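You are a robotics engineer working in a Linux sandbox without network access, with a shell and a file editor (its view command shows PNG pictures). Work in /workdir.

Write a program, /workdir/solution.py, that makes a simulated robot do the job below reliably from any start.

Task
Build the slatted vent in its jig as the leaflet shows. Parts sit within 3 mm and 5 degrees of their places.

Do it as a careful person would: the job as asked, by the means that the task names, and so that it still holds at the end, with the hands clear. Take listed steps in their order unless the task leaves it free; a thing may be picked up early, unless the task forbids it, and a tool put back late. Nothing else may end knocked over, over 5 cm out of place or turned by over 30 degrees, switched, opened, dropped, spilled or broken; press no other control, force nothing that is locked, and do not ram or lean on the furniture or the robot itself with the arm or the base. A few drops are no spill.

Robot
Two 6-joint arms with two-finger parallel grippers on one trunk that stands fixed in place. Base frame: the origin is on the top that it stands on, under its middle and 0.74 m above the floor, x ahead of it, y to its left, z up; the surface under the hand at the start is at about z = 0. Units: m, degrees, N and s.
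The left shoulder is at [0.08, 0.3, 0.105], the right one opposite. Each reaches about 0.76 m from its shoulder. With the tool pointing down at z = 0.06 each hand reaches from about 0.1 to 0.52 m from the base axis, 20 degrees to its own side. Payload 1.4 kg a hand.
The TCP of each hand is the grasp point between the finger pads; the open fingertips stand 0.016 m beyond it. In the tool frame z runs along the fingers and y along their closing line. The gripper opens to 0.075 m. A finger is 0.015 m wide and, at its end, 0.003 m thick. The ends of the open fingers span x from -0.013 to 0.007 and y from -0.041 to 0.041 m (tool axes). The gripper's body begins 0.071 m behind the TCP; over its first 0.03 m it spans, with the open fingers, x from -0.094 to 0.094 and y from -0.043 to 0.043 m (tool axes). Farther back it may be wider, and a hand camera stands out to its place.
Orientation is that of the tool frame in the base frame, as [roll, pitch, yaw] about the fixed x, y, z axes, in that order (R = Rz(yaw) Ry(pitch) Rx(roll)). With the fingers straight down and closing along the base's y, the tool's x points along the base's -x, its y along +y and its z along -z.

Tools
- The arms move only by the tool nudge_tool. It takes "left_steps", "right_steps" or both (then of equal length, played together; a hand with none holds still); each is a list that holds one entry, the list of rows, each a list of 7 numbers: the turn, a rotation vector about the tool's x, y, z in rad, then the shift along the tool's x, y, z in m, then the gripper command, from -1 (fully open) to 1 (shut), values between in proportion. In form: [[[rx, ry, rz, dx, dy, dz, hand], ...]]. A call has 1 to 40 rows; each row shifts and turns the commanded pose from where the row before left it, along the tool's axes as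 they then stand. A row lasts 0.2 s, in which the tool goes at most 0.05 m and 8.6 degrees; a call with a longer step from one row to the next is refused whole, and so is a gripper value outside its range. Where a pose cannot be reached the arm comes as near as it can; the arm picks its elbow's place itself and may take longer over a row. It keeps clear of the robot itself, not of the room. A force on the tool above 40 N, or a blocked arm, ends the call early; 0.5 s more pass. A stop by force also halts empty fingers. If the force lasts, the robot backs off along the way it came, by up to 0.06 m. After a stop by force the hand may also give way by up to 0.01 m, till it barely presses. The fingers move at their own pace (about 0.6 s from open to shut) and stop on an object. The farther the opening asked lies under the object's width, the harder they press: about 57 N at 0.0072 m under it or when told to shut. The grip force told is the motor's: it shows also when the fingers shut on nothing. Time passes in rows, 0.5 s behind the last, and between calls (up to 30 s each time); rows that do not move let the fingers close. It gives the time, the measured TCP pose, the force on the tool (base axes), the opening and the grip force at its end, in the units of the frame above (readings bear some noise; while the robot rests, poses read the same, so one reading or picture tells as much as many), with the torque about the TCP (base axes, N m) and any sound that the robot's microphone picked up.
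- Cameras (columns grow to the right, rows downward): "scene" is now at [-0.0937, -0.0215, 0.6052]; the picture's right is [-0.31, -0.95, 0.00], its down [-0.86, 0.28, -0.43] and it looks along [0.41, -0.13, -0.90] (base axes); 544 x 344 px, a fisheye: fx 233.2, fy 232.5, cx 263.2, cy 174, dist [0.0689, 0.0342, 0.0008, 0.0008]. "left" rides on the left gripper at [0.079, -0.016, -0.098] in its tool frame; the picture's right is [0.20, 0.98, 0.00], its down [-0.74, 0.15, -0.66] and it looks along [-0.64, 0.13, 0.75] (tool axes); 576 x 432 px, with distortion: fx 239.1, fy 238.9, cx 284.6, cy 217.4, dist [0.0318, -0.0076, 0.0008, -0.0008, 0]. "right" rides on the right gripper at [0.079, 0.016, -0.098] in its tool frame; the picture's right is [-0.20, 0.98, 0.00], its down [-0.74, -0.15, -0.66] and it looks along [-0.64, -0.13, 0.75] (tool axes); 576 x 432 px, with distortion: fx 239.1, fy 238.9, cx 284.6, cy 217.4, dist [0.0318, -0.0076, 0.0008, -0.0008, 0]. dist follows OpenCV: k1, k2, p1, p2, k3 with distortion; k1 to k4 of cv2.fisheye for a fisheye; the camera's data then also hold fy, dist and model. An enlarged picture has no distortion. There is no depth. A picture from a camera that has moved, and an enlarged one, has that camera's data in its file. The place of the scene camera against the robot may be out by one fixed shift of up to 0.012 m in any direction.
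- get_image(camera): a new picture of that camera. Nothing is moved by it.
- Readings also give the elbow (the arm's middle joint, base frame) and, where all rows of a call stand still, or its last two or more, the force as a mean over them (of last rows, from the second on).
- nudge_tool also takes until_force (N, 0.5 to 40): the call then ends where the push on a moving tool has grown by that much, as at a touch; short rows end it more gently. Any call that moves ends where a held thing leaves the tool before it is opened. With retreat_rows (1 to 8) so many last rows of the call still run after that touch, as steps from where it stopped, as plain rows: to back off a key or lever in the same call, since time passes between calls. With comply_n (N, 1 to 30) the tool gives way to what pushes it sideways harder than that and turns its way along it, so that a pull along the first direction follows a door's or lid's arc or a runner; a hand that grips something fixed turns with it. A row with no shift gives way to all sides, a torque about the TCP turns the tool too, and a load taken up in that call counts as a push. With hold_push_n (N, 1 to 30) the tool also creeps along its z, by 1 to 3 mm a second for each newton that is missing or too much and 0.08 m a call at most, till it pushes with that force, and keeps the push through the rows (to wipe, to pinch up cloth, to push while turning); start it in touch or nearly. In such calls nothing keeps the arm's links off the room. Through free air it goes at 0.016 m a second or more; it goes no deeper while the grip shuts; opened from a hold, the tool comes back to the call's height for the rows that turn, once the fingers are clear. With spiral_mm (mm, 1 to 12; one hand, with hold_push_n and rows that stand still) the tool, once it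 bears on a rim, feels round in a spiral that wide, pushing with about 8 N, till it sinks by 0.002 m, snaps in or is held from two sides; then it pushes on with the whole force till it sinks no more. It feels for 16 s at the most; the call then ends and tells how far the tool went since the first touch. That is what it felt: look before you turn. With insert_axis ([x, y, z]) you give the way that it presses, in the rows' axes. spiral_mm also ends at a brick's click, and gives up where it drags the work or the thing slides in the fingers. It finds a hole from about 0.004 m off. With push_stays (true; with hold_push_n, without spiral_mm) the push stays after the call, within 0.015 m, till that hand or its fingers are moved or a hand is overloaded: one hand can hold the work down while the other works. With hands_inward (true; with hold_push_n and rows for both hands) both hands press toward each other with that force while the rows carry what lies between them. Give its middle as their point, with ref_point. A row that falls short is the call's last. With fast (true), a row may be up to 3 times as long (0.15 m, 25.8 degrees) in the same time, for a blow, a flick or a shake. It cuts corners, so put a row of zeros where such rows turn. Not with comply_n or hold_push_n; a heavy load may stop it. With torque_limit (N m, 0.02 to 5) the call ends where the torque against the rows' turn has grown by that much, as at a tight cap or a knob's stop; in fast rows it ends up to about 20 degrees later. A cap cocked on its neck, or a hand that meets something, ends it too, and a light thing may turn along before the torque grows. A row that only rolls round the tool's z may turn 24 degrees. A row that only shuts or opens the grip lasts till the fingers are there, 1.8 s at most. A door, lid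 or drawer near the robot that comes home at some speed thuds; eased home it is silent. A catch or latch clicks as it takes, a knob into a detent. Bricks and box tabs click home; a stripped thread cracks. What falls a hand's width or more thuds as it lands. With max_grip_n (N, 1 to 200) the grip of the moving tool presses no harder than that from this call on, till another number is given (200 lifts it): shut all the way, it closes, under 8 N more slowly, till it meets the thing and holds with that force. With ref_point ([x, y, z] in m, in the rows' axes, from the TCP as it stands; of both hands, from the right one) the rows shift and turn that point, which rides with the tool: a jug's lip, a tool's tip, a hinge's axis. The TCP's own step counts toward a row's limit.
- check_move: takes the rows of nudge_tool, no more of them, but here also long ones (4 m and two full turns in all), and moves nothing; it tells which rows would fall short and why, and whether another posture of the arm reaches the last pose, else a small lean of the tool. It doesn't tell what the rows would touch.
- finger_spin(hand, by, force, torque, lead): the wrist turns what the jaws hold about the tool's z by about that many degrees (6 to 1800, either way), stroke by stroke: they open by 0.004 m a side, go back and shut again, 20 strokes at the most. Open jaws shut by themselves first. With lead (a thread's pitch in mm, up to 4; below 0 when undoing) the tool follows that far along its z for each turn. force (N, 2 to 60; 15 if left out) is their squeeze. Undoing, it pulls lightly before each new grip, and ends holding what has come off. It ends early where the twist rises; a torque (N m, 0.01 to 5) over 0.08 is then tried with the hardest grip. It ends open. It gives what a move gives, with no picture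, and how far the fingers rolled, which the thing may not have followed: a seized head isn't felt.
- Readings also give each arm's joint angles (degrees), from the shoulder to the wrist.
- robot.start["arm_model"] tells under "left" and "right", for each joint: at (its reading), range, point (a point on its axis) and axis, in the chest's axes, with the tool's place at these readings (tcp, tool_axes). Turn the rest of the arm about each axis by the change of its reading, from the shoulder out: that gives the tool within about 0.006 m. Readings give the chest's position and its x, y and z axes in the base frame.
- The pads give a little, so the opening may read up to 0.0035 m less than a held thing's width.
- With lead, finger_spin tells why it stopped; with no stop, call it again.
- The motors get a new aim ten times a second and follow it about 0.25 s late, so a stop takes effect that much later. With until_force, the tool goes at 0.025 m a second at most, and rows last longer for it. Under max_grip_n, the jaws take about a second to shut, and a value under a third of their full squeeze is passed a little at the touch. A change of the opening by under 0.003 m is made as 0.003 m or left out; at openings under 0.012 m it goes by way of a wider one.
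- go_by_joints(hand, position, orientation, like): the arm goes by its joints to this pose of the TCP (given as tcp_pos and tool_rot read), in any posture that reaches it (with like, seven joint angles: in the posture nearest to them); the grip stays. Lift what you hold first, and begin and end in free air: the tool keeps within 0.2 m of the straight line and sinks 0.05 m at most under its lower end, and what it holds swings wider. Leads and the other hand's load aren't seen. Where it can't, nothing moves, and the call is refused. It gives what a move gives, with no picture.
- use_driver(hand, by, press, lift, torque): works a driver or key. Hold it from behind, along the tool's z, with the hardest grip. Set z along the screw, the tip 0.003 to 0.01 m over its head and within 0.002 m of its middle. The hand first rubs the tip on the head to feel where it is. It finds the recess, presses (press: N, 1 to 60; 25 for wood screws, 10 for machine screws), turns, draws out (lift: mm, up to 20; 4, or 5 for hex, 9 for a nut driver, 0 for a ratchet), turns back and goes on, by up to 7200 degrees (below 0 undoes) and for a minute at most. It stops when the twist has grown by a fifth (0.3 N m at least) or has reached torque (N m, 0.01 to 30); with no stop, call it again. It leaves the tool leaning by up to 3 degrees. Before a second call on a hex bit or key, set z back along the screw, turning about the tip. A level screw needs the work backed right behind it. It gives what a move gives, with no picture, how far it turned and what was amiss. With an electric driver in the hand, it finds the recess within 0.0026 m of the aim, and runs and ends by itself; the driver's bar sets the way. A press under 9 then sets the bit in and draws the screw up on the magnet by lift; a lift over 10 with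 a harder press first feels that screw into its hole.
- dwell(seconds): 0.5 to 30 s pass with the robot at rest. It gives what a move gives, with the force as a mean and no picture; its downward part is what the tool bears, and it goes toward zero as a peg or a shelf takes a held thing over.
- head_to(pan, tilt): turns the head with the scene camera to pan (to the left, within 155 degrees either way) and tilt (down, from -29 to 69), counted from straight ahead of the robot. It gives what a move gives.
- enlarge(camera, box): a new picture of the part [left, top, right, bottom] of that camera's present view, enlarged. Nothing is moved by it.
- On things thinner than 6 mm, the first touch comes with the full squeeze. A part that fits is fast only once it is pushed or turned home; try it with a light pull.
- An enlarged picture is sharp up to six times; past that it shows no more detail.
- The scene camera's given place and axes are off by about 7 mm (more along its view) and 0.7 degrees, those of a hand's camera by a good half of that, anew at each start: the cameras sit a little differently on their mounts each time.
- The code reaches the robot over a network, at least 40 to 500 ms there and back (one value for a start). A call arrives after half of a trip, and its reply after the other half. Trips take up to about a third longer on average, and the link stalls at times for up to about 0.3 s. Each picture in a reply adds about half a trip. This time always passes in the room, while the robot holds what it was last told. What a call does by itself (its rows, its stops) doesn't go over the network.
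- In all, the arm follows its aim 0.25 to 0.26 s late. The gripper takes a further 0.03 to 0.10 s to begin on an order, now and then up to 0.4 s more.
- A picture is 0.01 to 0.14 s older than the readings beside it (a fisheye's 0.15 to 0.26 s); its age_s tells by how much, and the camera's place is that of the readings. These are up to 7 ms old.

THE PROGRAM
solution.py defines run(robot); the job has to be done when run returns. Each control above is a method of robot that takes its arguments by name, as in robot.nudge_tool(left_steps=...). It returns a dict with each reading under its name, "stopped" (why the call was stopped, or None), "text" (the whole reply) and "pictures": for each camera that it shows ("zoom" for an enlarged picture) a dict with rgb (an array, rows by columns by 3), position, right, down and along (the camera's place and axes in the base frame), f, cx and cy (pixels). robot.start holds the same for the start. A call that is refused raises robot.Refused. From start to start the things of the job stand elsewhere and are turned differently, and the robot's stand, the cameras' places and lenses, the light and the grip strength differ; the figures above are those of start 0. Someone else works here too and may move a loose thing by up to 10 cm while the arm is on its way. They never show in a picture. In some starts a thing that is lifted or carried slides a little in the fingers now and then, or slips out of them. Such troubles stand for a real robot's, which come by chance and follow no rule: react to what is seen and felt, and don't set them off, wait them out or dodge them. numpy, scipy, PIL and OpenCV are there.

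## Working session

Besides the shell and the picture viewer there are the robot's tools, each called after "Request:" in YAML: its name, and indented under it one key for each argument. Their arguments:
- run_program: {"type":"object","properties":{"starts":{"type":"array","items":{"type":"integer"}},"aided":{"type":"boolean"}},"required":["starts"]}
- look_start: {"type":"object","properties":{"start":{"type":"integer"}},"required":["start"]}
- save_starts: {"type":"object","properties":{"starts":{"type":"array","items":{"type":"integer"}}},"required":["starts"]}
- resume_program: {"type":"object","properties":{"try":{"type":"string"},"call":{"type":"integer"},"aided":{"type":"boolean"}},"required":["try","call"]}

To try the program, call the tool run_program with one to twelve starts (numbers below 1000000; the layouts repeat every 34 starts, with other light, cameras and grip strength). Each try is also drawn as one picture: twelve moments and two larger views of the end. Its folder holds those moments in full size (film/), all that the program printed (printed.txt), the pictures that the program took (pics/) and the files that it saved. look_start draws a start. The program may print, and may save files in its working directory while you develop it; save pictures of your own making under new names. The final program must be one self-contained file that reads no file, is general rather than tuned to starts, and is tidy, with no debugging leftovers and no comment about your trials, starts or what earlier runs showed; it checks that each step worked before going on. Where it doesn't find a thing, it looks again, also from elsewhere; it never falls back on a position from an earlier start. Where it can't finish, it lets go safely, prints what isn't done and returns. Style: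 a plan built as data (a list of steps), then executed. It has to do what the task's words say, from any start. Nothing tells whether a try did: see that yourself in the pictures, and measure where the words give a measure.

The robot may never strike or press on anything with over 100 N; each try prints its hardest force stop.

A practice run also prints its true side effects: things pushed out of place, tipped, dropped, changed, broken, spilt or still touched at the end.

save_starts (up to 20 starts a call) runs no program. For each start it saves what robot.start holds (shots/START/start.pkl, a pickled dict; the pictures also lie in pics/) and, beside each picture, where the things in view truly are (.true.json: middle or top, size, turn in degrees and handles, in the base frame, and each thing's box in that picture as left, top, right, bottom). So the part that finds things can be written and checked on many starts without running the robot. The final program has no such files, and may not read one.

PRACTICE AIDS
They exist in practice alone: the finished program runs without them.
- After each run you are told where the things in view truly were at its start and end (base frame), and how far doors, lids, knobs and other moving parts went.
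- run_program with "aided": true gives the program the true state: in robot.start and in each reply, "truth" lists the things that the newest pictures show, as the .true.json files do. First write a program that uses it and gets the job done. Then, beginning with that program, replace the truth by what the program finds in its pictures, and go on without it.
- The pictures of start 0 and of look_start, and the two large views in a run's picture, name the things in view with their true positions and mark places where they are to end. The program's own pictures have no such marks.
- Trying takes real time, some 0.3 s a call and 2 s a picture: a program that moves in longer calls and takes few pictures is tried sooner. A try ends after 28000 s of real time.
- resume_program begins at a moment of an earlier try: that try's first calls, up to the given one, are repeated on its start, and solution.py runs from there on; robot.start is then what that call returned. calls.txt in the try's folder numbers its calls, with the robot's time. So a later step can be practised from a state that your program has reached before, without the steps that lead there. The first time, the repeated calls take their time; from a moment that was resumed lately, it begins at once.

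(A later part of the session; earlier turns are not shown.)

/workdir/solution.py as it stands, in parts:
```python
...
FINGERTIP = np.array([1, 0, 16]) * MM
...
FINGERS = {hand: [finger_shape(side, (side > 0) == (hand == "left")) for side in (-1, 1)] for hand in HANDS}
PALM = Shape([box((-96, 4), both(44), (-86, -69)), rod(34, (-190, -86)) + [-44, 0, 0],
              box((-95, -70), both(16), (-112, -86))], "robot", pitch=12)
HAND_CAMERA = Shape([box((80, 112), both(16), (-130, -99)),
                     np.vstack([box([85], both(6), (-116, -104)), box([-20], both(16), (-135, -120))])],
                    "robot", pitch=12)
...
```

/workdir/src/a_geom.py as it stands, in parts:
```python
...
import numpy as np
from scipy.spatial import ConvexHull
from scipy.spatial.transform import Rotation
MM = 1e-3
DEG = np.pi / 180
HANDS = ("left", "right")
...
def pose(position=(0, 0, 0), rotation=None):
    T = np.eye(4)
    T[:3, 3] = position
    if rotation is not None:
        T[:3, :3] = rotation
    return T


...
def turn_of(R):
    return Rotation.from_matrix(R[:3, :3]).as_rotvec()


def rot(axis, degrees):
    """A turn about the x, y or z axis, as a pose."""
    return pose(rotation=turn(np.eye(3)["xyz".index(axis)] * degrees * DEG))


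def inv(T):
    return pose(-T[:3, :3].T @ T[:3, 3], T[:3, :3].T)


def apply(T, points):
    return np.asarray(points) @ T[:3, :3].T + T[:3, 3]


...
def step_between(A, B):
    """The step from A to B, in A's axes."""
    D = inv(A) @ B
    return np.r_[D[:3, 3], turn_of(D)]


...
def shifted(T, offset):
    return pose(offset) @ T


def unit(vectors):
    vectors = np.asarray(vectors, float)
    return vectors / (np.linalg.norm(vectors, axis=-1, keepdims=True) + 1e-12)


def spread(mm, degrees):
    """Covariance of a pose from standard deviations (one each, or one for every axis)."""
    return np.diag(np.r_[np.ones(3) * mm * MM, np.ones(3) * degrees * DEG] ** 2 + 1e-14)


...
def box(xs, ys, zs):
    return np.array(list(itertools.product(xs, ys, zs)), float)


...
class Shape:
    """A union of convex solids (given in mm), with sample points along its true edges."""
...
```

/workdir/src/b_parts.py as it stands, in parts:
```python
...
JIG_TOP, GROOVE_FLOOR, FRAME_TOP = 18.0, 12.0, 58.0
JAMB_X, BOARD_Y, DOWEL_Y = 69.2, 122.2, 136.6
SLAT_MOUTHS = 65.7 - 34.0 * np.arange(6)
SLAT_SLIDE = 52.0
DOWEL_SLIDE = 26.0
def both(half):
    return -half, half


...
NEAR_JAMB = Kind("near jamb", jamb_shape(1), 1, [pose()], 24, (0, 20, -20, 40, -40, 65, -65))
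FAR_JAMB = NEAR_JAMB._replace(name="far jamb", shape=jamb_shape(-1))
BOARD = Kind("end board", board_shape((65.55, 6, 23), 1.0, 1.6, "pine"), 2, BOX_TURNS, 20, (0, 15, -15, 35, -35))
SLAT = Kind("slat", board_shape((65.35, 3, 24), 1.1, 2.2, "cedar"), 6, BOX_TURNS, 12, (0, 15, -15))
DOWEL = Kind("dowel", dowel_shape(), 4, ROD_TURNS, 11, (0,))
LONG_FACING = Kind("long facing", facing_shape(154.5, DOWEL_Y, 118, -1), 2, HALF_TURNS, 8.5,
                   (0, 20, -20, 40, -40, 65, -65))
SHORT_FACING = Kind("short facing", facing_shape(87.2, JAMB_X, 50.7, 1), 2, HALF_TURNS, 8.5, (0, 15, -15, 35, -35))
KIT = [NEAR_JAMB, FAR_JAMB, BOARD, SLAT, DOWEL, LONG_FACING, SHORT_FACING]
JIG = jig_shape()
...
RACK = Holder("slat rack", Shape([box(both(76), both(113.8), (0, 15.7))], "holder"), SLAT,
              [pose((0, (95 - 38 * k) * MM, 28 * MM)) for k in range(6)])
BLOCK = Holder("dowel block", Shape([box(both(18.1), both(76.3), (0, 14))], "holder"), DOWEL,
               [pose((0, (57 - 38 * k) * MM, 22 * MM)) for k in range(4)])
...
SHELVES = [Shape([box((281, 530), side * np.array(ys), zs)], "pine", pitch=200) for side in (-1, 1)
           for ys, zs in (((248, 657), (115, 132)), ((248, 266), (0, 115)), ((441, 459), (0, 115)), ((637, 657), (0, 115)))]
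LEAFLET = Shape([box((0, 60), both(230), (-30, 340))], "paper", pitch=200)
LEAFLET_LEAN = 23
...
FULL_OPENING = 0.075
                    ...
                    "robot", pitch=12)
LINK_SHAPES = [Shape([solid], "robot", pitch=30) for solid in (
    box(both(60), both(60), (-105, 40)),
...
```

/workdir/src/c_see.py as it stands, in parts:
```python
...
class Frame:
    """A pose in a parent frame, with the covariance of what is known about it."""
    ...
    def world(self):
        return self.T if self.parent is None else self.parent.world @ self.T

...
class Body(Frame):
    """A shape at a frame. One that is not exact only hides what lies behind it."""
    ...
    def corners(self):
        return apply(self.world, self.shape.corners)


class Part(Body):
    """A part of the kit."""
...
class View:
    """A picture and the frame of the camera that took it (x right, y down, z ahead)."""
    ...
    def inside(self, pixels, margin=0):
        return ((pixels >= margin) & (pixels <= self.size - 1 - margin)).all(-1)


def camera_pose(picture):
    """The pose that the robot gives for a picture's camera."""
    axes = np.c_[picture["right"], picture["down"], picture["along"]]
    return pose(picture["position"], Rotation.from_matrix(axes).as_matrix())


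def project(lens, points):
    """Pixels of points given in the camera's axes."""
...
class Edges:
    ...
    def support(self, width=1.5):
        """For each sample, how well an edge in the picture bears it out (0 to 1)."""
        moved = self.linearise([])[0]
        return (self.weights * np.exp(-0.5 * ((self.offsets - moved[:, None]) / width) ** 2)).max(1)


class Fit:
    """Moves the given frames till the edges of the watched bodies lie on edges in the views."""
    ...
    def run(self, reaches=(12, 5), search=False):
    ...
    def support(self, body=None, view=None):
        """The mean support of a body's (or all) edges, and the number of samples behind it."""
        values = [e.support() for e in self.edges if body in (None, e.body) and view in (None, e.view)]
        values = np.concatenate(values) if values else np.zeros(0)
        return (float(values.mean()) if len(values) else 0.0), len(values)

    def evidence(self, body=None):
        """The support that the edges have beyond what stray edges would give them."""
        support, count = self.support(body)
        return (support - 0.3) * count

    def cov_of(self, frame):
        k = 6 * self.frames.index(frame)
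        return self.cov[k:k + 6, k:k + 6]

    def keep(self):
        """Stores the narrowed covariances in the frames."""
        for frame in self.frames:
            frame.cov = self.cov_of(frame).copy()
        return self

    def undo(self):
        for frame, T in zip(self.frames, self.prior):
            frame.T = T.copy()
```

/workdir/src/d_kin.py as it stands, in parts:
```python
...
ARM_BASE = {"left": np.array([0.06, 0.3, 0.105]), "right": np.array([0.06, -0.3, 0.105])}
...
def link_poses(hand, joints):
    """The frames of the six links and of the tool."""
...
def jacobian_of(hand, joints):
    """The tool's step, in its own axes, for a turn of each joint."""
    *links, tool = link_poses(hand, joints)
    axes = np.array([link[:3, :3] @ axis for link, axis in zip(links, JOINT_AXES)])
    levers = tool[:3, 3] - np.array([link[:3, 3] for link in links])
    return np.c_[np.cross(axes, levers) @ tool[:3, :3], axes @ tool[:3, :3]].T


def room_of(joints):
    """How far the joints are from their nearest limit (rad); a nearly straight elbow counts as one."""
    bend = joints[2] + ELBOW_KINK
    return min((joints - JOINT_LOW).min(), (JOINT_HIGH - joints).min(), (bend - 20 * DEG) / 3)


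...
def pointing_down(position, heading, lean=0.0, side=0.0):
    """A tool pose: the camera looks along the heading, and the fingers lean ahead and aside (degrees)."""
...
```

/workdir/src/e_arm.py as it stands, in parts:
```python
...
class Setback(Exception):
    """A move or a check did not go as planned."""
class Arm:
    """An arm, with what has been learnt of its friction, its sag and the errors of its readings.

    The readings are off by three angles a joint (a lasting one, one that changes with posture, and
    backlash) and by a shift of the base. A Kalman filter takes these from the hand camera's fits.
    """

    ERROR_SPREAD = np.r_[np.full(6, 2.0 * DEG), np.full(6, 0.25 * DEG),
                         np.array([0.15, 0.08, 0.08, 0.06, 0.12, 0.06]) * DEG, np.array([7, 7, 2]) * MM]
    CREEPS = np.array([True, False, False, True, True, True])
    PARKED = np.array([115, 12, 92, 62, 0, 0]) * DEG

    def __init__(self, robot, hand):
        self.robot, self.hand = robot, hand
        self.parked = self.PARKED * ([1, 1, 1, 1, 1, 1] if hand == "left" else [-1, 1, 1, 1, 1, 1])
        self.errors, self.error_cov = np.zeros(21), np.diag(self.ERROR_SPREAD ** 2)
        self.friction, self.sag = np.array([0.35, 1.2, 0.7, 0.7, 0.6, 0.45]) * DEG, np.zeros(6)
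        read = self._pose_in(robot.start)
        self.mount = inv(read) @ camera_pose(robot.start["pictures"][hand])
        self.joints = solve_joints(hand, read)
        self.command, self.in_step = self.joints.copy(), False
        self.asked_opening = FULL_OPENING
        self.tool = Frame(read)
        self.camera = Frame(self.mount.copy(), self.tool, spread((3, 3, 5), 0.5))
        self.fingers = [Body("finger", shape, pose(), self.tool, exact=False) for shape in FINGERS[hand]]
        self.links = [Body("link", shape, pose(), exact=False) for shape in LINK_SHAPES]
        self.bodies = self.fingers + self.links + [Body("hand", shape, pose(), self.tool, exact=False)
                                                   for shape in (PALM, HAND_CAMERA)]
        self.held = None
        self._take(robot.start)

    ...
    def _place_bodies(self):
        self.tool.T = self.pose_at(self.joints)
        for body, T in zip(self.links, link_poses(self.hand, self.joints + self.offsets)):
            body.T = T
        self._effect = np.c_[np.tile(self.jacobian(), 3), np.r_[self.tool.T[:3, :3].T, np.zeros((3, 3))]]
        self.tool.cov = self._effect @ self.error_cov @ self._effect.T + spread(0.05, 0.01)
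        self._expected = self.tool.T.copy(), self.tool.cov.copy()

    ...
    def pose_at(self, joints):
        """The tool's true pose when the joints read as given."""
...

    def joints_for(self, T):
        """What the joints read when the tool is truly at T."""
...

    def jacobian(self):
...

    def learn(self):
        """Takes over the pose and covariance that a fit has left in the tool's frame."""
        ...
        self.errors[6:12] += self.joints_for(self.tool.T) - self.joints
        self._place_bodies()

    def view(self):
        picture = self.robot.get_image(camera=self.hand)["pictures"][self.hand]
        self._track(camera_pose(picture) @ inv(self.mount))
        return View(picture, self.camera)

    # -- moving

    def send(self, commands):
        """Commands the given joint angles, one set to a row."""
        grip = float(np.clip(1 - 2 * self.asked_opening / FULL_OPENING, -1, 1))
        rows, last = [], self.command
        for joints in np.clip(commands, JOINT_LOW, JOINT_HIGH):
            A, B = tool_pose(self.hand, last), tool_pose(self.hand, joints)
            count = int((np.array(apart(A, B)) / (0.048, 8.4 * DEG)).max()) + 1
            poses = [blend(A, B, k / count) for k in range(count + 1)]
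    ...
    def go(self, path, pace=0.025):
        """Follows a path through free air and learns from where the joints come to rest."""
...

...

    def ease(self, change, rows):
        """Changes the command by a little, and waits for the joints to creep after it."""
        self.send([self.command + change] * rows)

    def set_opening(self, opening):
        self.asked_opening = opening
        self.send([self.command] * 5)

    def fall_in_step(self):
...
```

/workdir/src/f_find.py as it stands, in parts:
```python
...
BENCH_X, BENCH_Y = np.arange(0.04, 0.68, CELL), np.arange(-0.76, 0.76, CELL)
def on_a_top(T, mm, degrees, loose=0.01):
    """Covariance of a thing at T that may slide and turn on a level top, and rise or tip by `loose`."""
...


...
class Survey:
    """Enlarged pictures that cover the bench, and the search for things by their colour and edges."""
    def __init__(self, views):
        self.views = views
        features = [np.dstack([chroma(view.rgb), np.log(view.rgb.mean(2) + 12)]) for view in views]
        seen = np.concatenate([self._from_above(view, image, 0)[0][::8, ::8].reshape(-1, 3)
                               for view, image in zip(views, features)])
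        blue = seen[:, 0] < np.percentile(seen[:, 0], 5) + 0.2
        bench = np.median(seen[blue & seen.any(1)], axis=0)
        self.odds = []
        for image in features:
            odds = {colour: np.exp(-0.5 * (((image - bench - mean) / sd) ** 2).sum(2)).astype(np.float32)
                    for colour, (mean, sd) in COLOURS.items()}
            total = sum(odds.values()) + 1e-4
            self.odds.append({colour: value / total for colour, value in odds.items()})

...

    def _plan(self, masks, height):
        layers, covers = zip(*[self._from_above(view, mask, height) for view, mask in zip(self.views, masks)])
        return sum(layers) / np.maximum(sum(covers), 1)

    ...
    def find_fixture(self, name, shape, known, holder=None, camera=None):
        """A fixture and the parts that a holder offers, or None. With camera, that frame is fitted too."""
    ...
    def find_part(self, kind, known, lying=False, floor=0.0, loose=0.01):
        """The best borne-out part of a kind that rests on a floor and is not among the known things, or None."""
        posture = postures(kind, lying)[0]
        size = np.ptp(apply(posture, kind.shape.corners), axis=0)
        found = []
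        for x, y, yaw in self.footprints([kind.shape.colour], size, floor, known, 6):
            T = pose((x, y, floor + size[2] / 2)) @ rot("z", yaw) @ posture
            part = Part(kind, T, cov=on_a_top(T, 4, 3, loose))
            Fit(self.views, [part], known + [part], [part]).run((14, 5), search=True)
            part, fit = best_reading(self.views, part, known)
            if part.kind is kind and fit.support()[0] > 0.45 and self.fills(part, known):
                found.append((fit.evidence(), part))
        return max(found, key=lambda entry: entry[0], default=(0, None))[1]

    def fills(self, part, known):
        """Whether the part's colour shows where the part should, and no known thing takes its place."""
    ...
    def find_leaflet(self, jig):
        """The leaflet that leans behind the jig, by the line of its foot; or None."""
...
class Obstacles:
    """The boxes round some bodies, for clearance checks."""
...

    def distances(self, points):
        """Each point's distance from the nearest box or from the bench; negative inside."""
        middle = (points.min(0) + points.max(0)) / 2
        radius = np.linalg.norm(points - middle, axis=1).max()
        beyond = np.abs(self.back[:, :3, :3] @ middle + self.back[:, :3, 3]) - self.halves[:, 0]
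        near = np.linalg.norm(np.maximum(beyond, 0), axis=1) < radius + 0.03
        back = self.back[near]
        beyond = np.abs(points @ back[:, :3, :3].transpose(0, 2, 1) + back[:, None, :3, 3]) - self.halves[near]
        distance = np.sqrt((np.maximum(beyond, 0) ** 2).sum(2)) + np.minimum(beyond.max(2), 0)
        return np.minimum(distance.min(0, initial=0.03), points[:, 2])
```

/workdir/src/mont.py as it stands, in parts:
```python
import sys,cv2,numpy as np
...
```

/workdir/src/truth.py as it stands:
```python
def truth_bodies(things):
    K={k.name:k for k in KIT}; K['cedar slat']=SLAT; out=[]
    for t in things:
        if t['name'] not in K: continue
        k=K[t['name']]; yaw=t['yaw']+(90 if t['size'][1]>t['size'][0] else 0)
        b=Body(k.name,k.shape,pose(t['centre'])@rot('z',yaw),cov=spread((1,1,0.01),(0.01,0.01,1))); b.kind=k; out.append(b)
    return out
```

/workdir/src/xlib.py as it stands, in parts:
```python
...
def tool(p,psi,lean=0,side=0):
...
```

View /workdir/pics/m.png

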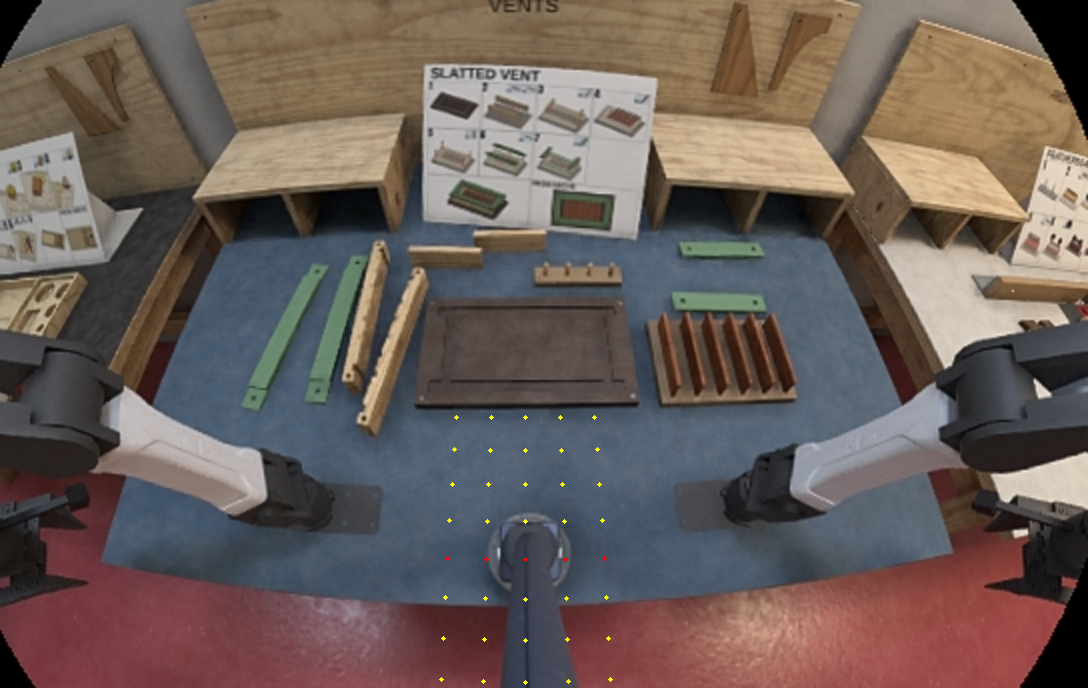

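```bash
cd /workdir && python3 - <<'EOF'
s=open('src/f_find.py').read()
s=s.replace('''        self.views = views
        features''','''        self.views = views
        self.area = np.ones((len(BENCH_X), len(BENCH_Y)))
        features''')
s=s.replace('''    def _plan(self, masks, height):''','''    def keep_to_bench(self, jig):
        """Leaves the shelves and what lies beside the bench out of the search."""
        x, y = BENCH_X[:, None] - jig.T[0, 3], BENCH_Y - jig.T[1, 3]
        self.area = (x < BENCH_AREA[0]) & (y > BENCH_AREA[1]) & (y < BENCH_AREA[2])

    def _plan(self, masks, height):''')
s=s.replace("return sum(layers) / np.maximum(sum(covers), 1)","return np.float32(sum(layers) / np.maximum(sum(covers), 1) * self.area)")
s=s.replace("found.append((fit.evidence(), part))","found.append((fit.support()[0], part))")
open('src/f_find.py','w').write(s)
s=open('src/b_parts.py').read()
s=s.replace('''LEAFLET = Shape(''','''BENCH_AREA = (0.34, -0.585, 0.705)
LEAFLET = Shape(''')
s=s.replace('''LINK_SHAPES = [''','''STAND = [Shape([solid], "robot", pitch=200) for solid in (
    box(both(58), both(58), (0, 40)), box((-110, 30), both(35), (0, 660)),
    box((25, 100), (190, 410), (0, 10)), box((25, 100), (-410, -190), (0, 10)))]
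LINK_SHAPES = [''')
open('src/b_parts.py','w').write(s)

s=open('src/e_arm.py').read()
s=s.replace('''    def ease(self, change, rows):
        """Changes the command by a little, and waits for the joints to creep after it."""
        self.send([self.command + change] * rows)

    def set_opening(self, opening):
        self.asked_opening = opening
        self.send([self.command] * 5)
''','''    def relax(self):
        """Commands the joints to stay where they are, so that they neither creep nor press."""
        self.command_next = self.joints - self.sag
        self.send([self.command_next] * 2)

    def landing(self, T, points, free):
        """The readings that bring the tool's given points nearest over their places at T, with the free joints alone."""
        wanted = apply(T, points)

        def misses(change):
            there = self.pose_at(self.joints + change * free)
            gaps = apply(there, points) - wanted
            level = gaps[:, 2].mean()
            return np.r_[(gaps * (1, 1, 0.12)).ravel() / np.sqrt(len(points)), level,
                         0.01 * step_between(there, T)[3:], self.TURN_COST * change] / MM

        joints = self.joints + least_squares(misses, np.zeros(6), method="lm", x_scale=DEG, xtol=1e-4).x * free
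        return joints, np.linalg.norm((apply(self.pose_at(joints), points) - wanted)[:, :2], axis=1).max()

    def creep_to(self, joints):
        """Brings the joints that creep to the given readings, while shoulder and elbow stay put."""
        for _ in range(6):
            miss = (joints - self.joints) * self.CREEPS
            if np.abs(miss).max() < 0.03 * DEG:
                break
            lead = np.clip(2 * miss, -0.6 * self.friction, 0.6 * self.friction)
            self.send([np.where(self.CREEPS, joints - self.sag + lead, self.command)] * 4)
        self.send([np.where(self.CREEPS, joints - self.sag, self.command)])

    def lower(self, shoulder, pace=0.002):
        """Lowers the tool with the shoulder joint alone, towards the given reading."""
        start = self.joints[1] - self.sag[1] + self.friction[1]
        count = int(abs(shoulder - self.joints[1]) * self.lever() / pace) + 2
        angles = np.linspace(start, start + shoulder - self.joints[1], count)
        self.send([np.where(self.SHOULDER, angle, self.command) for angle in np.r_[angles, angles[-1], angles[-1]]])

    def lever(self):
        """How far the tool sinks for each radian of the shoulder joint."""
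        return abs(self.tool.T[2, :3] @ self.jacobian()[:3, 1])

    def wiggle(self, size):
        """Swings the wrist in a growing, then fading pattern of up to that many degrees beyond its friction."""
        phase = np.linspace(0, 1, 37)[:, None]
        swing = np.sin(np.pi * phase) * np.sin(2 * np.pi * phase * [0, 0, 0, 5, 4, 3]) * (self.friction + size * DEG)
        self.send(self.command + np.r_[swing, np.zeros((3, 6))])

    def set_opening(self, opening):
        self.asked_opening = min(opening, FULL_OPENING)
        self.send([self.command] * 5)
''')
s=s.replace('''        self.command_next = self.joints - self.sag
        self.send([self.command_next] * 2)
''','''        self.send([self.joints - self.sag] * 2)
''')
s=s.replace('''    PARKED = np''','''    SHOULDER = np.array([False, True, False, False, False, False])
    TURN_COST = np.array([0.05, 1e-4, 1, 0.008, 0.008, 0.002])
    PARKED = np''')
open('src/e_arm.py','w').write(s)
s=open('src/a_geom.py').read()
s=s.replace("from scipy.spatial import ConvexHull","from scipy.optimize import least_squares\nfrom scipy.spatial import ConvexHull")
open('src/a_geom.py','w').write(s)
EOF
cat > src/g_plan.py <<'EOF'


# ---------------------------------------------------------------- the plan

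# A step seats one part. All is given in the jig's frame: `home` is the part's place, `way_out` leads from
# there to where the part first meets its guides, and each anchor is a point that an earlier part carries.
Step = namedtuple("Step", "name kind home way_out anchors")


def step(name, kind, place, facing, way_out, anchors=()):
    return Step(name, kind, pose(np.array(place) * MM) @ facing, np.array(way_out) * MM,
                [(host, np.array(point) * MM) for host, point in anchors])


ALONG, ACROSS, SLANT = rot("z", -90), pose(), rot("x", 45)
SIDES = {"near": -1, "far": 1}
ENDS = {"left": 1, "right": -1}


def on_jambs(y):
    return [(f"{side} jamb", (sign * JAMB_X, y, FRAME_TOP)) for side, sign in SIDES.items()]


def on_dowels(sides, ends):
    return [(f"{side} {end} dowel", (SIDES[side] * JAMB_X, ENDS[end] * DOWEL_Y, FRAME_TOP + 11))
            for side in sides for end in ends]


PLAN = (
    [step(kind.name, kind, (sign * JAMB_X, 0, 35), ALONG, (0, 0, JIG_TOP - GROOVE_FLOOR))
     for kind, sign in ((NEAR_JAMB, -1), (FAR_JAMB, 1))]
    + [step(f"{end} end board", BOARD, (0, sign * BOARD_Y, 35), ACROSS, (0, 0, 46), on_jambs(sign * BOARD_Y))
       for end, sign in ENDS.items()]
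    + [step(f"slat {k + 1}", SLAT, (0, mouth + 19.7, 38.3), SLANT, unit((0, -1, 1)) * SLAT_SLIDE, on_jambs(mouth))
       for k, mouth in enumerate(SLAT_MOUTHS)]
    + [step(f"{side} {end} dowel", DOWEL, (x * JAMB_X, y * DOWEL_Y, FRAME_TOP + 19 - DOWEL_SLIDE), ACROSS,
            (0, 0, DOWEL_SLIDE), [(f"{side} jamb", (x * JAMB_X, y * DOWEL_Y, FRAME_TOP))])
       for side, x in SIDES.items() for end, y in ENDS.items()]
    + [step(f"{side} long facing", LONG_FACING, (sign * JAMB_X, 0, FRAME_TOP + 6), ALONG, (0, 0, 38 - DOWEL_SLIDE),
            on_dowels([side], ENDS)) for side, sign in SIDES.items()]
    + [step(f"{end} short facing", SHORT_FACING, (0, sign * DOWEL_Y, FRAME_TOP + 6), ACROSS, (0, 0, 32 - DOWEL_SLIDE),
            on_dowels(SIDES, [end])) for end, sign in ENDS.items()])
STEPS = {entry.name: entry for entry in PLAN}
EOF
cat > src/h_bench.py <<'EOF'


# ---------------------------------------------------------------- what is known of the bench

class Bench:
    """The fixtures, the loose and the seated parts, and the looks that keep their poses true."""

    SURVEY_STRIPS = (-0.52, -0.18, 0.1, 0.4)

    def __init__(self, robot, arms):
        self.robot, self.arms = robot, arms
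        self.fixtures = [Body("stand", shape, pose(), exact=False) for shape in STAND]
        self.loose, self.seated = [], {}
        self.jig = self.scene = self.lens = None

    def things(self):
        return self.fixtures + self.loose + list(self.seated.values())

    def bodies(self):
        return self.things() + [body for arm in self.arms for body in arm.bodies + [arm.held] if body]

    def seat(self, step):
        """Where the step's part belongs, given how the parts that take it have come to lie."""
        home = self.jig.T @ step.home
        if not step.anchors:
            return home
        planned = np.array([apply(self.jig.T, point) for _, point in step.anchors])
        actual = np.array([apply(self.seated[host].world @ inv(STEPS[host].home), point) for host, point in step.anchors])
        (a, b), (c, d) = (planned[-1] - planned[0])[:2], (actual[-1] - actual[0])[:2]
        twist = rot("z", np.arctan2(a * d - b * c, a * c + b * d) / DEG)
        return pose(actual.mean(0) * (1, 1, 0)) @ twist @ pose(-planned.mean(0) * (1, 1, 0)) @ home

    def way_out(self, step):
        return self.jig.T[:3, :3] @ step.way_out

    # -- with the scene camera

    def aim_head(self):
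        self.robot.head_to(pan=0, tilt=57)
        self.robot.dwell(seconds=0.5)
        self.lens = self.robot.get_image(camera="scene")["pictures"]["scene"]
        self.scene = Frame(camera_pose(self.lens), cov=spread((6, 6, 8), 0.8))

    def zoom(self, points):
        """An enlarged scene view that holds the given points."""
        pixels = project(self.lens, apply(inv(self.scene.T), points))
        low, high = np.clip([pixels.min(0), pixels.max(0)], 0, self.lens["rgb"].shape[1::-1])
        picture = self.robot.enlarge(camera="scene", box=[int(edge) for edge in (*low, *high)])
        return View(picture["pictures"]["zoom"], self.scene)

    def survey(self):
        """Looks over the whole bench: finds the fixtures at first, and then every loose part that is not known."""
        survey = Survey([self.zoom(box((0.12, 0.6), (y - 0.19, y + 0.19), (0, 0.05))) for y in self.SURVEY_STRIPS])
        if self.jig is None:
            self._find_fixtures(survey)
        survey.keep_to_bench(self.jig)
        self.loose = [part for part in self.loose if self._still_there(survey, part)]
        for kind in KIT:
            while self.missing(kind):
                part = survey.find_part(kind, self.things())
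                if part is None:
                    break
                part.cov = on_a_top(part.T, 1.5, 0.6, 0.05)
                self.loose.append(part)

    def missing(self, kind):
        return kind.count - sum(getattr(body, "kind", None) is kind for body in self.bodies())

    def _still_there(self, survey, part):
        others = [thing for thing in self.things() if thing is not part]
        fit = Fit(survey.views, [part], self.bodies(), [part]).run((6, 4))
        fit.undo()
        return fit.support()[0] > 0.36 and survey.fills(part, [thing for thing in others if thing is not part.parent])

    def _find_fixtures(self, survey):
        found = survey.find_fixture("jig", JIG, [], camera=self.scene)
        if found is None:
            raise Setback("the jig is not to be seen")
        jig = found[0]
        survey.keep_to_bench(jig)
        found += [Body("shelf", shape, pose(), jig, exact=False) for shape in SHELVES]
        for holder in (RACK, BLOCK):
            more = survey.find_fixture(holder.name, holder.shape, found, holder)
            if more is None:
                raise Setback(f"the {holder.name} is not to be seen")
            found += more
        leaflet = survey.find_leaflet(jig)
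        self.jig, self.scene.cov = jig, spread(0.3, 0.03)
        self.fixtures += [body for body in found + [leaflet] if body and not isinstance(body, Part)]
        self.loose = [body for body in found if isinstance(body, Part)]
        for part in self.loose:
            part.cov = spread((0.4, 0.3, 0.05), (0.8, 0.8 if part.kind is DOWEL else 0.05, 0.2))

    # -- with a hand's camera

    def look(self, arm, near=None):
        """Fits the hand's pose, what it holds and the things round it; with `near`, the scene camera helps there."""
        views = [arm.view()]
        bodies = self.bodies()
        eye = arm.camera.world[:3, 3]
        watched = [thing for thing in self.things() if thing.exact
                   and np.linalg.norm(thing.corners() - eye, axis=1).min() < 0.4]
        doubt = np.sqrt(np.trace(arm.tool.cov[:3, :3])) / 0.12 + np.sqrt(np.trace(arm.tool.cov[3:, 3:]))
        reach = int(np.clip(2.5 * doubt * views[0].lens["f"], 12, 50))
        held = [arm.held] if arm.held else []
        Fit(views, held, bodies, held).run((5,))
        Fit(views, watched, bodies, [arm.tool]).run((reach, 6), search=True)
        arm.recentre()
        if near is not None:
            views.append(self.zoom(near + box(both(0.05), both(0.09), both(0.03))))
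        movable = [thing for thing in watched if thing is not self.jig] + held + [self.scene] * (len(views) - 1)
        fit = Fit(views, watched + held, bodies, [arm.tool] + movable).run((5, 3))
        arm.tool.cov = fit.cov_of(arm.tool)
        arm.learn()
        return fit
EOF
```

```text
(no output)
```

```bash
cd /workdir && python3 - <<'EOF'
s=open('src/h_bench.py').read()
s=s.replace("        arm.recentre()\n","")
open('src/h_bench.py','w').write(s)
s=open('src/g_plan.py').read()
s=s.replace("for side, x in SIDES.items() for end, y in ENDS.items()]","for end, y in ENDS.items() for side, x in SIDES.items()]")
open('src/g_plan.py','w').write(s)
s=open('src/e_arm.py').read()
s=s.replace("np.array([7, 7, 2]) * MM]","np.array([10, 10, 2]) * MM]")
s=s.replace("+ spread(0.05, 0.01)","+ spread(0.3, 0.08)")
s=s.replace('''        self.held = None
''','''        self.held, self.has_bearings = None, False
        skins = [shape.points[::2] for shape in (*FINGERS[hand], PALM, HAND_CAMERA)]
        self.skin = np.vstack(skins)
        self.skin_spread = np.repeat([[0, -0.5, 0], [0, 0.5, 0], [0, 0, 0], [0, 0, 0]], list(map(len, skins)), axis=0)
        self.skin_margin = 2 * MM + 0.035 * np.linalg.norm(self.skin - FINGERTIP, axis=1)
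''')
s=s.replace('''    # -- moving
''','''    def calibrate_camera(self):
        """Finds how the camera sits on the hand from the look of the fingers at three openings."""
        for finger in self.fingers:
            finger.exact = True
        for opening in (FULL_OPENING, 0.04, 0.016):
            self.set_opening(opening)
            Fit([self.view()], self.fingers, self.bodies, [self.camera]).run((16, 6), search=True).keep()
        for finger in self.fingers:
            finger.exact = False

    def clearance(self, joints, opening, obstacles):
        """How far hand and arm keep from the obstacles at these readings, beyond their safety margins."""
        *links, tool = [shifted(T, self.errors[18:]) for T in link_poses(self.hand, joints + self.offsets)]
        hand = obstacles.distances(apply(tool, self.skin + self.skin_spread * opening)) - self.skin_margin
        arm = obstacles.distances(np.vstack([apply(links[k], LINK_SHAPES[k].points) for k in (2, 3)])) - 8 * MM
        return min(hand.min(), arm.min())

    # -- moving
''')
s=s.replace('''    def lever(self):
        """How far the tool sinks for each radian of the shoulder joint."""
        return abs(self.tool.T[2, :3] @ self.jacobian()[:3, 1])
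''','''    def lever(self, joints):
        """How far the tool sinks for each radian of the shoulder joint."""
        return -self.pose_at(joints)[2, :3] @ jacobian_of(self.hand, joints + self.offsets)[:3, 1]

    def raised(self, joints, height):
        """The readings after the shoulder alone has raised the tool by about that height."""
        return joints - self.SHOULDER * height / self.lever(joints)
''')
s=s.replace("* self.lever() / pace","* self.lever(self.joints) / pace")
open('src/e_arm.py','w').write(s)
EOF
cat > src/i_grip.py <<'EOF'


# ---------------------------------------------------------------- choosing grips and ways

# A hold is the tool's pose in the part's frame. A stand is how that hold is taken or given up at one place:
# which of the part's equal turns is used, the hand's tilt and opening, and how far short of home it lets go.
Stand = namedtuple("Stand", "cost twin tilt opening short")
Move = namedtuple("Move", "cost arm part hold take give spot")
LIFT = 0.075
LEANS = (0, 10, -10, 20, -20, 30, 40, 50)
TILTS = (0, 4, -4, 8, -8, 12, -12)


def thickness(kind):
    return 2 * kind.shape.high[1]


def upright_twins(kind):
    return [twin for twin in kind.twins if twin[2, 2] > 0.9]


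def holds(kind):
    """The ways to hold an upright part by its faces, with a cost for each, the plainest first."""
    found = []
    headings = (0,) if len(upright_twins(kind)) > 1 else (0, 180)
    for offset, lean, heading in itertools.product(kind.grip_offsets, LEANS, headings):
        height = kind.shape.high[2] - (kind.grip_depth - 5.6 * abs(np.sin(lean * DEG))) * MM
        hold = pointing_down((offset * MM, 0, height), heading, lean) @ pose(-FINGERTIP)
        found.append((abs(offset) / 25 + abs(lean) / 20, hold))
    return sorted(found, key=lambda entry: entry[0])


def tilted(tool, degrees):
    """The tool, tipped to one side about its fingertips."""
    return tool @ pose(FINGERTIP) @ rot("x", degrees) @ pose(-FINGERTIP)


def reach_cost(arm, tool):
    room = room_of(arm.joints_for(tool)) / DEG
    return np.inf if room < 2.5 else max(0.0, 10 - room) / 5


def clearance_cost(clearance):
    return np.inf if clearance < 0 else max(0.0, 1 - clearance / (4 * MM))


def lifted(arm, tool, height, opening, obstacles):
    """Readings that hold the tool that much higher, or None. Where it must, the hand leans outward."""
    least = min(room_of(arm.joints_for(tool)), 6 * DEG) - DEG
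    for share in (0, 0.2, 0.4, 0.6, 0.8, 1):
        straight = arm.joints_for(shifted(tool, (0, 0, (1 - share) * height)))
        joints = arm.raised(straight, share * height)
        if room_of(straight) >= least and arm.clearance(joints, opening, obstacles) >= 0:
            return joints
    return None


class Planner:
    """Chooses the part, the hand and the grip for a step, and the ways through the air."""

    TUCKED = np.array([0, -10, 85, 82, 0, 0]) * DEG

    def __init__(self, bench):
        self.bench = bench

    def obstacles(self, without=None):
        return Obstacles([thing for thing in self.bench.things() if thing is not without])

    def stand_at(self, arm, kind, T, hold, obstacles, budget, tilts=TILTS):
        """The best way to take this hold of a part that stands free at T (or to leave it there), or None."""
        options = []
        for twin, tilt in itertools.product(upright_twins(kind), tilts):
            cost = abs(tilt) / 4 + reach_cost(arm, tilted(T @ twin @ hold, tilt))
            options.append(Stand(cost, twin, tilt, None, 0))
        best = None
        for stand in sorted(options, key=lambda entry: entry.cost):
            if stand.cost >= budget:
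                break
            tool = tilted(T @ stand.twin @ hold, stand.tilt)
            joints = arm.joints_for(tool)
            for spare, extra in ((20 * MM, 0), (13 * MM, 0.3)):
                opening = thickness(kind) + spare
                cost = stand.cost + extra + clearance_cost(
                    min(arm.clearance(arm.raised(joints, height), opening, obstacles) for height in (0, 0.015, 0.03)))
                if cost < budget and lifted(arm, tool, LIFT, opening, obstacles) is not None:
                    best, budget = stand._replace(cost=cost, opening=opening), cost
        return best

    def stand_in_seat(self, arm, step, hold, obstacles, budget):
        """The best way to bring the step's part to its seat in this hold, or None."""
        home, way_out = self.bench.seat(step), self.bench.way_out(step)
        opening = max(thickness(step.kind) + 10 * MM, 14 * MM)
        best = None
        for twin in upright_twins(step.kind):
            tool = home @ twin @ hold
            entry = shifted(tool, way_out)
            reach = max(reach_cost(arm, tool), reach_cost(arm, shifted(entry, (0, 0, 0.01))))
            for short in np.arange(0, 0.6 * np.linalg.norm(way_out), 2 * MM):
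                if reach + short / 0.01 >= budget:
                    break
                joints = arm.joints_for(shifted(tool, unit(way_out) * short))
                cost = reach + short / 0.01 + clearance_cost(arm.clearance(joints, opening, obstacles) + MM)
                if cost < budget and lifted(arm, entry, LIFT / 2, opening, obstacles) is not None:
                    best, budget = Stand(cost, twin, 0, opening, short), cost
        return best

    def straight_move(self, step, parts, busy):
        """The best move that takes one of the parts straight to the step's seat, or None."""
        obstacles, best, budget = self.obstacles(), None, 9.0
        for (base, hold), arm in itertools.product(holds(step.kind), self.bench.arms):
            base += 0.4 * (arm is not busy)
            give = base < budget and self.stand_in_seat(arm, step, hold, obstacles, budget - base)
            for part in parts if give else []:
                take = self.stand_at(arm, step.kind, part.world, hold, obstacles, budget - base - give.cost,
                                     TILTS if part.parent is None else (0,))
                if take:
                    budget = base + give.cost + take.cost
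                    best = Move(budget, arm, part, hold, take, give, None)
        return best

    def spots(self, part):
        """Poses for the part on the bench or on the empty middle of the jig, the nearest first."""
        jig, found = self.bench.jig.T, []
        on_jig = [jig @ pose((0, 0, JIG_TOP * MM))]
        on_bench = [pose((x, jig[1, 3] + y, 0)) for x in np.arange(0.13, 0.52, 0.025) for y in np.arange(-0.5, 0.55, 0.05)]
        arms = [Body("arm", LINK_SHAPES[0], pose(base)) for base in ARM_BASE.values()]
        around = Obstacles([thing for thing in self.bench.things() if thing is not part] + arms)
        for place, yaw in itertools.product(on_jig + on_bench, range(0, 360, 15)):
            T = place @ pose((0, 0, -part.shape.low[2])) @ rot("z", yaw)
            level = apply(T, part.shape.points[::6] * (1, 1, 0) + (0, 0, part.shape.low[2]))
            level[:, 2] += 0.016 if place is on_jig[0] else 0.003
            if around.distances(level, floor=False).min() > 0.015:
                found.append((np.linalg.norm(T[:2, 3] - (jig[:2, 3] + part.world[:2, 3]) / 2), T))
        return sorted(found, key=lambda entry: entry[0])

    def first_leg(self, step, parts, budget):
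        """The best move that sets a part down where a second grip can take it to the seat, or None."""
        kind, arms, best = step.kind, self.bench.arms, None
        obstacles = self.obstacles()
        seconds = [(base + give.cost, arm, hold) for (base, hold), arm in itertools.product(holds(kind)[:16], arms)
                   for give in [self.stand_in_seat(arm, step, hold, obstacles, 3)] if give]
        seconds = sorted(seconds, key=lambda entry: entry[0])[:3]
        for part in parts:
            firsts = [(base + take.cost, arm, hold, take) for (base, hold), arm in itertools.product(holds(kind), arms)
                      for take in [self.stand_at(arm, kind, part.world, hold, obstacles, 6 - base)] if take]
            firsts = sorted(firsts, key=lambda entry: entry[0])[:4]
            rest = self.obstacles(without=part)
            for distance, T in self.spots(part) if firsts and seconds else []:
                for (first, arm, hold, take), (second, other, next_hold) in itertools.product(firsts, seconds):
                    cost = 0.3 * first + second + 3 * distance + 0.3 * (arm is not other)
                    if cost < budget and reach_cost(other, T @ next_hold) < np.inf:
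                        give = self.stand_at(arm, kind, T, hold, rest, budget - cost, (0,))
                        again = give and self.stand_at(other, kind, T, next_hold, rest, budget - cost - give.cost, (0,))
                        if again:
                            budget = cost + give.cost + again.cost
                            best = Move(budget, arm, part, hold, take, give, T)
        return best

    def route(self, arm, goal):
        """Readings that lead clear of everything to the goal."""
        other = [body for each in self.bench.arms if each is not arm for body in each.bodies]
        obstacles = Obstacles(self.bench.things() + other)
        load = apply(arm.held.T, arm.held.shape.points[::5]) if arm.held else None

        def clearance(joints):
            gap = arm.clearance(joints, arm.opening, obstacles)
            if load is not None:
                points = apply(arm.pose_at(joints), load)
                own = [Body("link", shape, T) for shape, T in zip(LINK_SHAPES[:2], link_poses(arm.hand, joints))]
                gap = min(gap, obstacles.distances(points).min() - 3 * MM, Obstacles(own).distances(points).min() - 5 * MM)
            return gap

        def tucked(joints, share):
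            return joints + share * (self.TUCKED - joints) * [0, 1, 1, 1, 1, 0]

        ends = [arm.joints, goal]
        needs = [(arm.pose_at(joints)[:3, 3], clearance(joints)) for joints in ends]
        best = (-np.inf, None)
        for first, last in sorted(itertools.product((0, 0.15, 0.35, 0.6, 1), repeat=2), key=sum):
            path = [arm.joints, tucked(arm.joints, first), tucked(goal, last), goal]
            worst = 0.0
            for a, b in zip(path, path[1:]):
                for joints in np.linspace(a, b, int(np.abs(b - a).max() / (2.5 * DEG)) + 2)[1:]:
                    place = arm.pose_at(joints)[:3, 3]
                    need = min(0.015, *(gap - 2 * MM + 0.2 * np.linalg.norm(place - end) for end, gap in needs))
                    worst = min(worst, clearance(joints) - need)
                    if worst < best[0]:
                        break
            if worst > best[0]:
                best = (worst, path[1:])
            if worst == 0:
                break
        if best[0] < -8 * MM:
            raise Setback(f"the {arm.hand} arm has no clear way")
        return best[1]
EOF
python3 - <<'EOF'
s=open('/workdir/src/f_find.py').read()
s=s.replace('''    def distances(self, points):
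        """Each point's distance from the nearest box or from the bench; negative inside."""''','''    def distances(self, points, floor=True):
        """Each point's distance from the nearest box or from the bench (0.03 at most); negative inside."""''')
s=s.replace("return np.minimum(distance.min(0, initial=0.03), points[:, 2])","return np.minimum(distance.min(0, initial=0.03), points[:, 2] if floor else 0.03)")
open('/workdir/src/f_find.py','w').write(s)
EOF
cat > src/sim0.py <<'EOF'
# offline world from the truth of a saved start, for testing the planner
exec(open('/workdir/src/dev.py').read()); exec(open('/workdir/src/truth.py').read())
def world(n):
    st=pickle.load(open(f'/workdir/shots/{n}/start.pkl','rb'))
    class R: start=st
    things={}
    for f in glob.glob(f'/workdir/shots/{n}/pics/*.true.json'):
        d=json.load(open(f)); d=d if isinstance(d,list) else d.get('things',d)
        for t in d: things[(t['name'],tuple(t['centre']))]=t
    TB=truth_bodies(things.values())
    ys=[b.T[1,3] for b in TB if b.kind is SLAT]
    y0=min((.05,0,-.05,-.1),key=lambda y:max(min(abs(v-(y-.312+.095-.038*k)) for k in range(6)) for v in ys))
    arms=[Arm(R,h) for h in HANDS]
    for a in arms: a.joints=a.parked.copy(); a._place_bodies()
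    B=Bench(R,arms); B.jig=jig=Body('jig',JIG,pose((.312,y0,0)))
    B.fixtures+=[jig]+[Body('shelf',s,pose(),jig,exact=False) for s in SHELVES]
    for h,p in ((RACK,(.288,y0-.312,0)),(BLOCK,(.465,y0-.092,0))):
        f=Body(h.name,h.shape,pose(p)); B.fixtures.append(f); B.loose+=[Part(h.kind,q,f) for q in h.places]
    B.loose+=[Part(b.kind,b.T) for b in TB if b.kind not in (SLAT,DOWEL)]
    far=max(b.corners()[:,0].max() for b in B.loose if b.kind is BOARD)
    B.fixtures.append(Body('leaflet',LEAFLET,pose((max(.56,far+.02),y0,0))@rot('y',LEAFLET_LEAN),exact=False))
    return B,y0
def lean_of(h): return np.degrees(np.arccos(-h[2,2]))
if __name__=='__main__':
  for n in map(int,sys.argv[1:]):
    B,y0=world(n); P=Planner(B); busy=B.arms[0]; out=[]; t=time.time()
    for st in PLAN:
        parts=[p for p in B.loose if p.kind is st.kind]
        if not parts: out.append('unseen'); B.seated[st.name]=Part(st.kind,B.seat(st)); continue
        m=P.straight_move(st,parts,busy); tag=''
        if m is None or m.cost>4:
            f=P.first_leg(st,parts,(m.cost-2) if m else 9)
            if f: f.part.T=f.spot; f.part.parent=None; tag='%s(%.0f,%.0f,%.0f)>'%(f.arm.hand[0],f.spot[0,3]*1e3,f.spot[1,3]*1e3,turn_of(f.spot)[2]/DEG); m=P.straight_move(st,parts,f.arm)
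        if m is None: out.append('FAIL[%s %s]'%(st.name,[(p.T[:2,3]*1e3).round().tolist() for p in parts])); p=parts[0]
        else: out.append(tag+'%s%.1f'%(m.arm.hand[0],m.cost)+(':s%.0f'%(m.give.short*1e3) if m.give.short else '')); busy=m.arm; p=m.part
        B.loose.remove(p); B.seated[st.name]=Part(st.kind,B.seat(st))
    print(n,y0,'%.0fs'%(time.time()-t),' '.join(out),flush=True)
EOF
python3 src/sim0.py 0 1 4
```

```text
0 0 3s l(312,0,60)>l0.0 l0.5 l0.0 r2.7 r0.0 r0.0 r0.0 r0.0 r0.0 r3.7:s30 r1.6:s4 l2.3:s4 r0.8:s4 r0.4:s4 l1.3 l1.6 r2.5 r0.9
1 0 25s l0.0 l0.5 l0.0 l2.5 r0.4 r0.0 r0.0 r0.0 r0.0 r3.7:s30 r1.6:s4 l2.3:s4 r0.8:s4 r0.4:s4 l1.3 l1.6 r2.5 r(505,-250,-105)>r0.9
4 -0.1 1s l0.5 r1.9 r1.0 r2.8 r0.0 r0.0 r0.0 r0.0 r0.0 r3.7:s30 r0.4:s4 r1.3:s4 r0.4:s4 r0.4:s4 l2.0 l2.5 r1.5 r4.0
```

```bash
cd /workdir && (python3 src/sim0.py 2 3 5 6 7 8 9 10 > /tmp/o1 2>&1 &  python3 src/sim0.py 11 12 13 14 15 16 17 18 19 > /tmp/o2 2>&1; wait); cat /tmp/o1 /tmp/o2 | sed 's/ r0.0//g; s/r3.7:s30//'
```

```text
2 -0.1 1s l0.5 l1.5 r0.9 r1.7  r0.4:s4 r1.3:s4 r0.4:s4 r0.4:s4 l2.0 l2.5 r1.5 r0.9
3 0 1s l0.0 l0.5 l0.0 l2.8 r0.4  r1.6:s4 l2.3:s4 r0.8:s4 r0.4:s4 l1.3 l1.6 r2.5 r0.9
5 0 1s l0.0 l0.5 l0.3 l2.2 r0.4  r1.6:s4 l2.3:s4 r0.8:s4 r0.4:s4 l1.3 l1.6 r2.5 r0.9
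6 -0.05 1s r2.6 l1.4 r1.7 r2.2  r0.9:s4 r1.9:s4 r0.4:s4 r0.4:s4 l1.6 l2.0 r2.3 r0.9
7 0 1s l0.0 l0.5 l0.5 l2.2 r0.4  r1.6:s4 l2.3:s4 r0.8:s4 r0.4:s4 l1.3 l1.6 r2.5 unseen
8 0 1s l0.0 l0.5 l0.2 l2.2 r0.4  r1.6:s4 l2.3:s4 r0.8:s4 r0.4:s4 l1.3 l1.6 r3.1 r0.9
9 0 6s l0.2 l0.5 l0.3 l2.5 r0.4  r1.6:s4 l2.3:s4 r0.8:s4 r0.4:s4 l1.3 l1.6 r2.5 r4.6
10 -0.05 1s l0.0 l1.0 l0.1 r2.2  r0.9:s4 r1.9:s4 r0.4:s4 r0.4:s4 l1.6 l2.0 r2.3 r0.9
11 0 2s l0.0 l0.5 l0.1 l2.9 r0.4  r1.6:s4 l2.3:s4 r0.8:s4 r0.4:s4 l1.3 l1.6 r2.5 r3.6
12 -0.1 1s l0.5 r1.2 r1.5 r2.3  r0.4:s4 r1.3:s4 r0.4:s4 r0.4:s4 l2.0 l2.5 r1.5 r1.1
13 0 1s l0.0 l0.5 l0.0 l2.2 r0.4  r1.6:s4 l2.3:s4 r0.8:s4 r0.4:s4 l1.3 l1.6 r2.5 r1.1
14 0 1s l0.0 l0.5 l0.3 l1.5 r0.4  r1.6:s4 l2.3:s4 r0.8:s4 r0.4:s4 l1.3 l1.6 r2.5 r2.3
15 0 1s l0.0 l0.5 l0.1 l1.5 r0.4  r1.6:s4 l2.3:s4 r0.8:s4 r0.4:s4 l1.3 l1.6 r2.5 r0.9
16 0.05 15s l0.0 l(230,350,135)>l0.9 l0.2 l1.6 r0.4  l1.6:s4 l1.9:s4 r0.8:s4 r0.7:s4 l1.3 l1.2 r(155,-100,-75)>l1.3 r1.3
17 0 3s l0.0 l0.5 l0.2 l2.8 r0.4  r1.6:s4 l2.3:s4 r0.8:s4 r0.4:s4 l1.3 l1.6 r2.5 FAIL[right short facing [[564.0, -362.0]]]
18 -0.05 3s l0.0 l1.0 l0.7 r3.1  r0.9:s4 r1.9:s4 r0.4:s4 r0.4:s4 l1.6 l2.0 r2.3 FAIL[right short facing [[565.0, -350.0]]]
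19 -0.05 1s l0.5 l1.0 l1.5 r3.5  r0.9:s4 r1.9:s4 r0.4:s4 r0.4:s4 l1.6 l2.0 r2.3 r0.9
```

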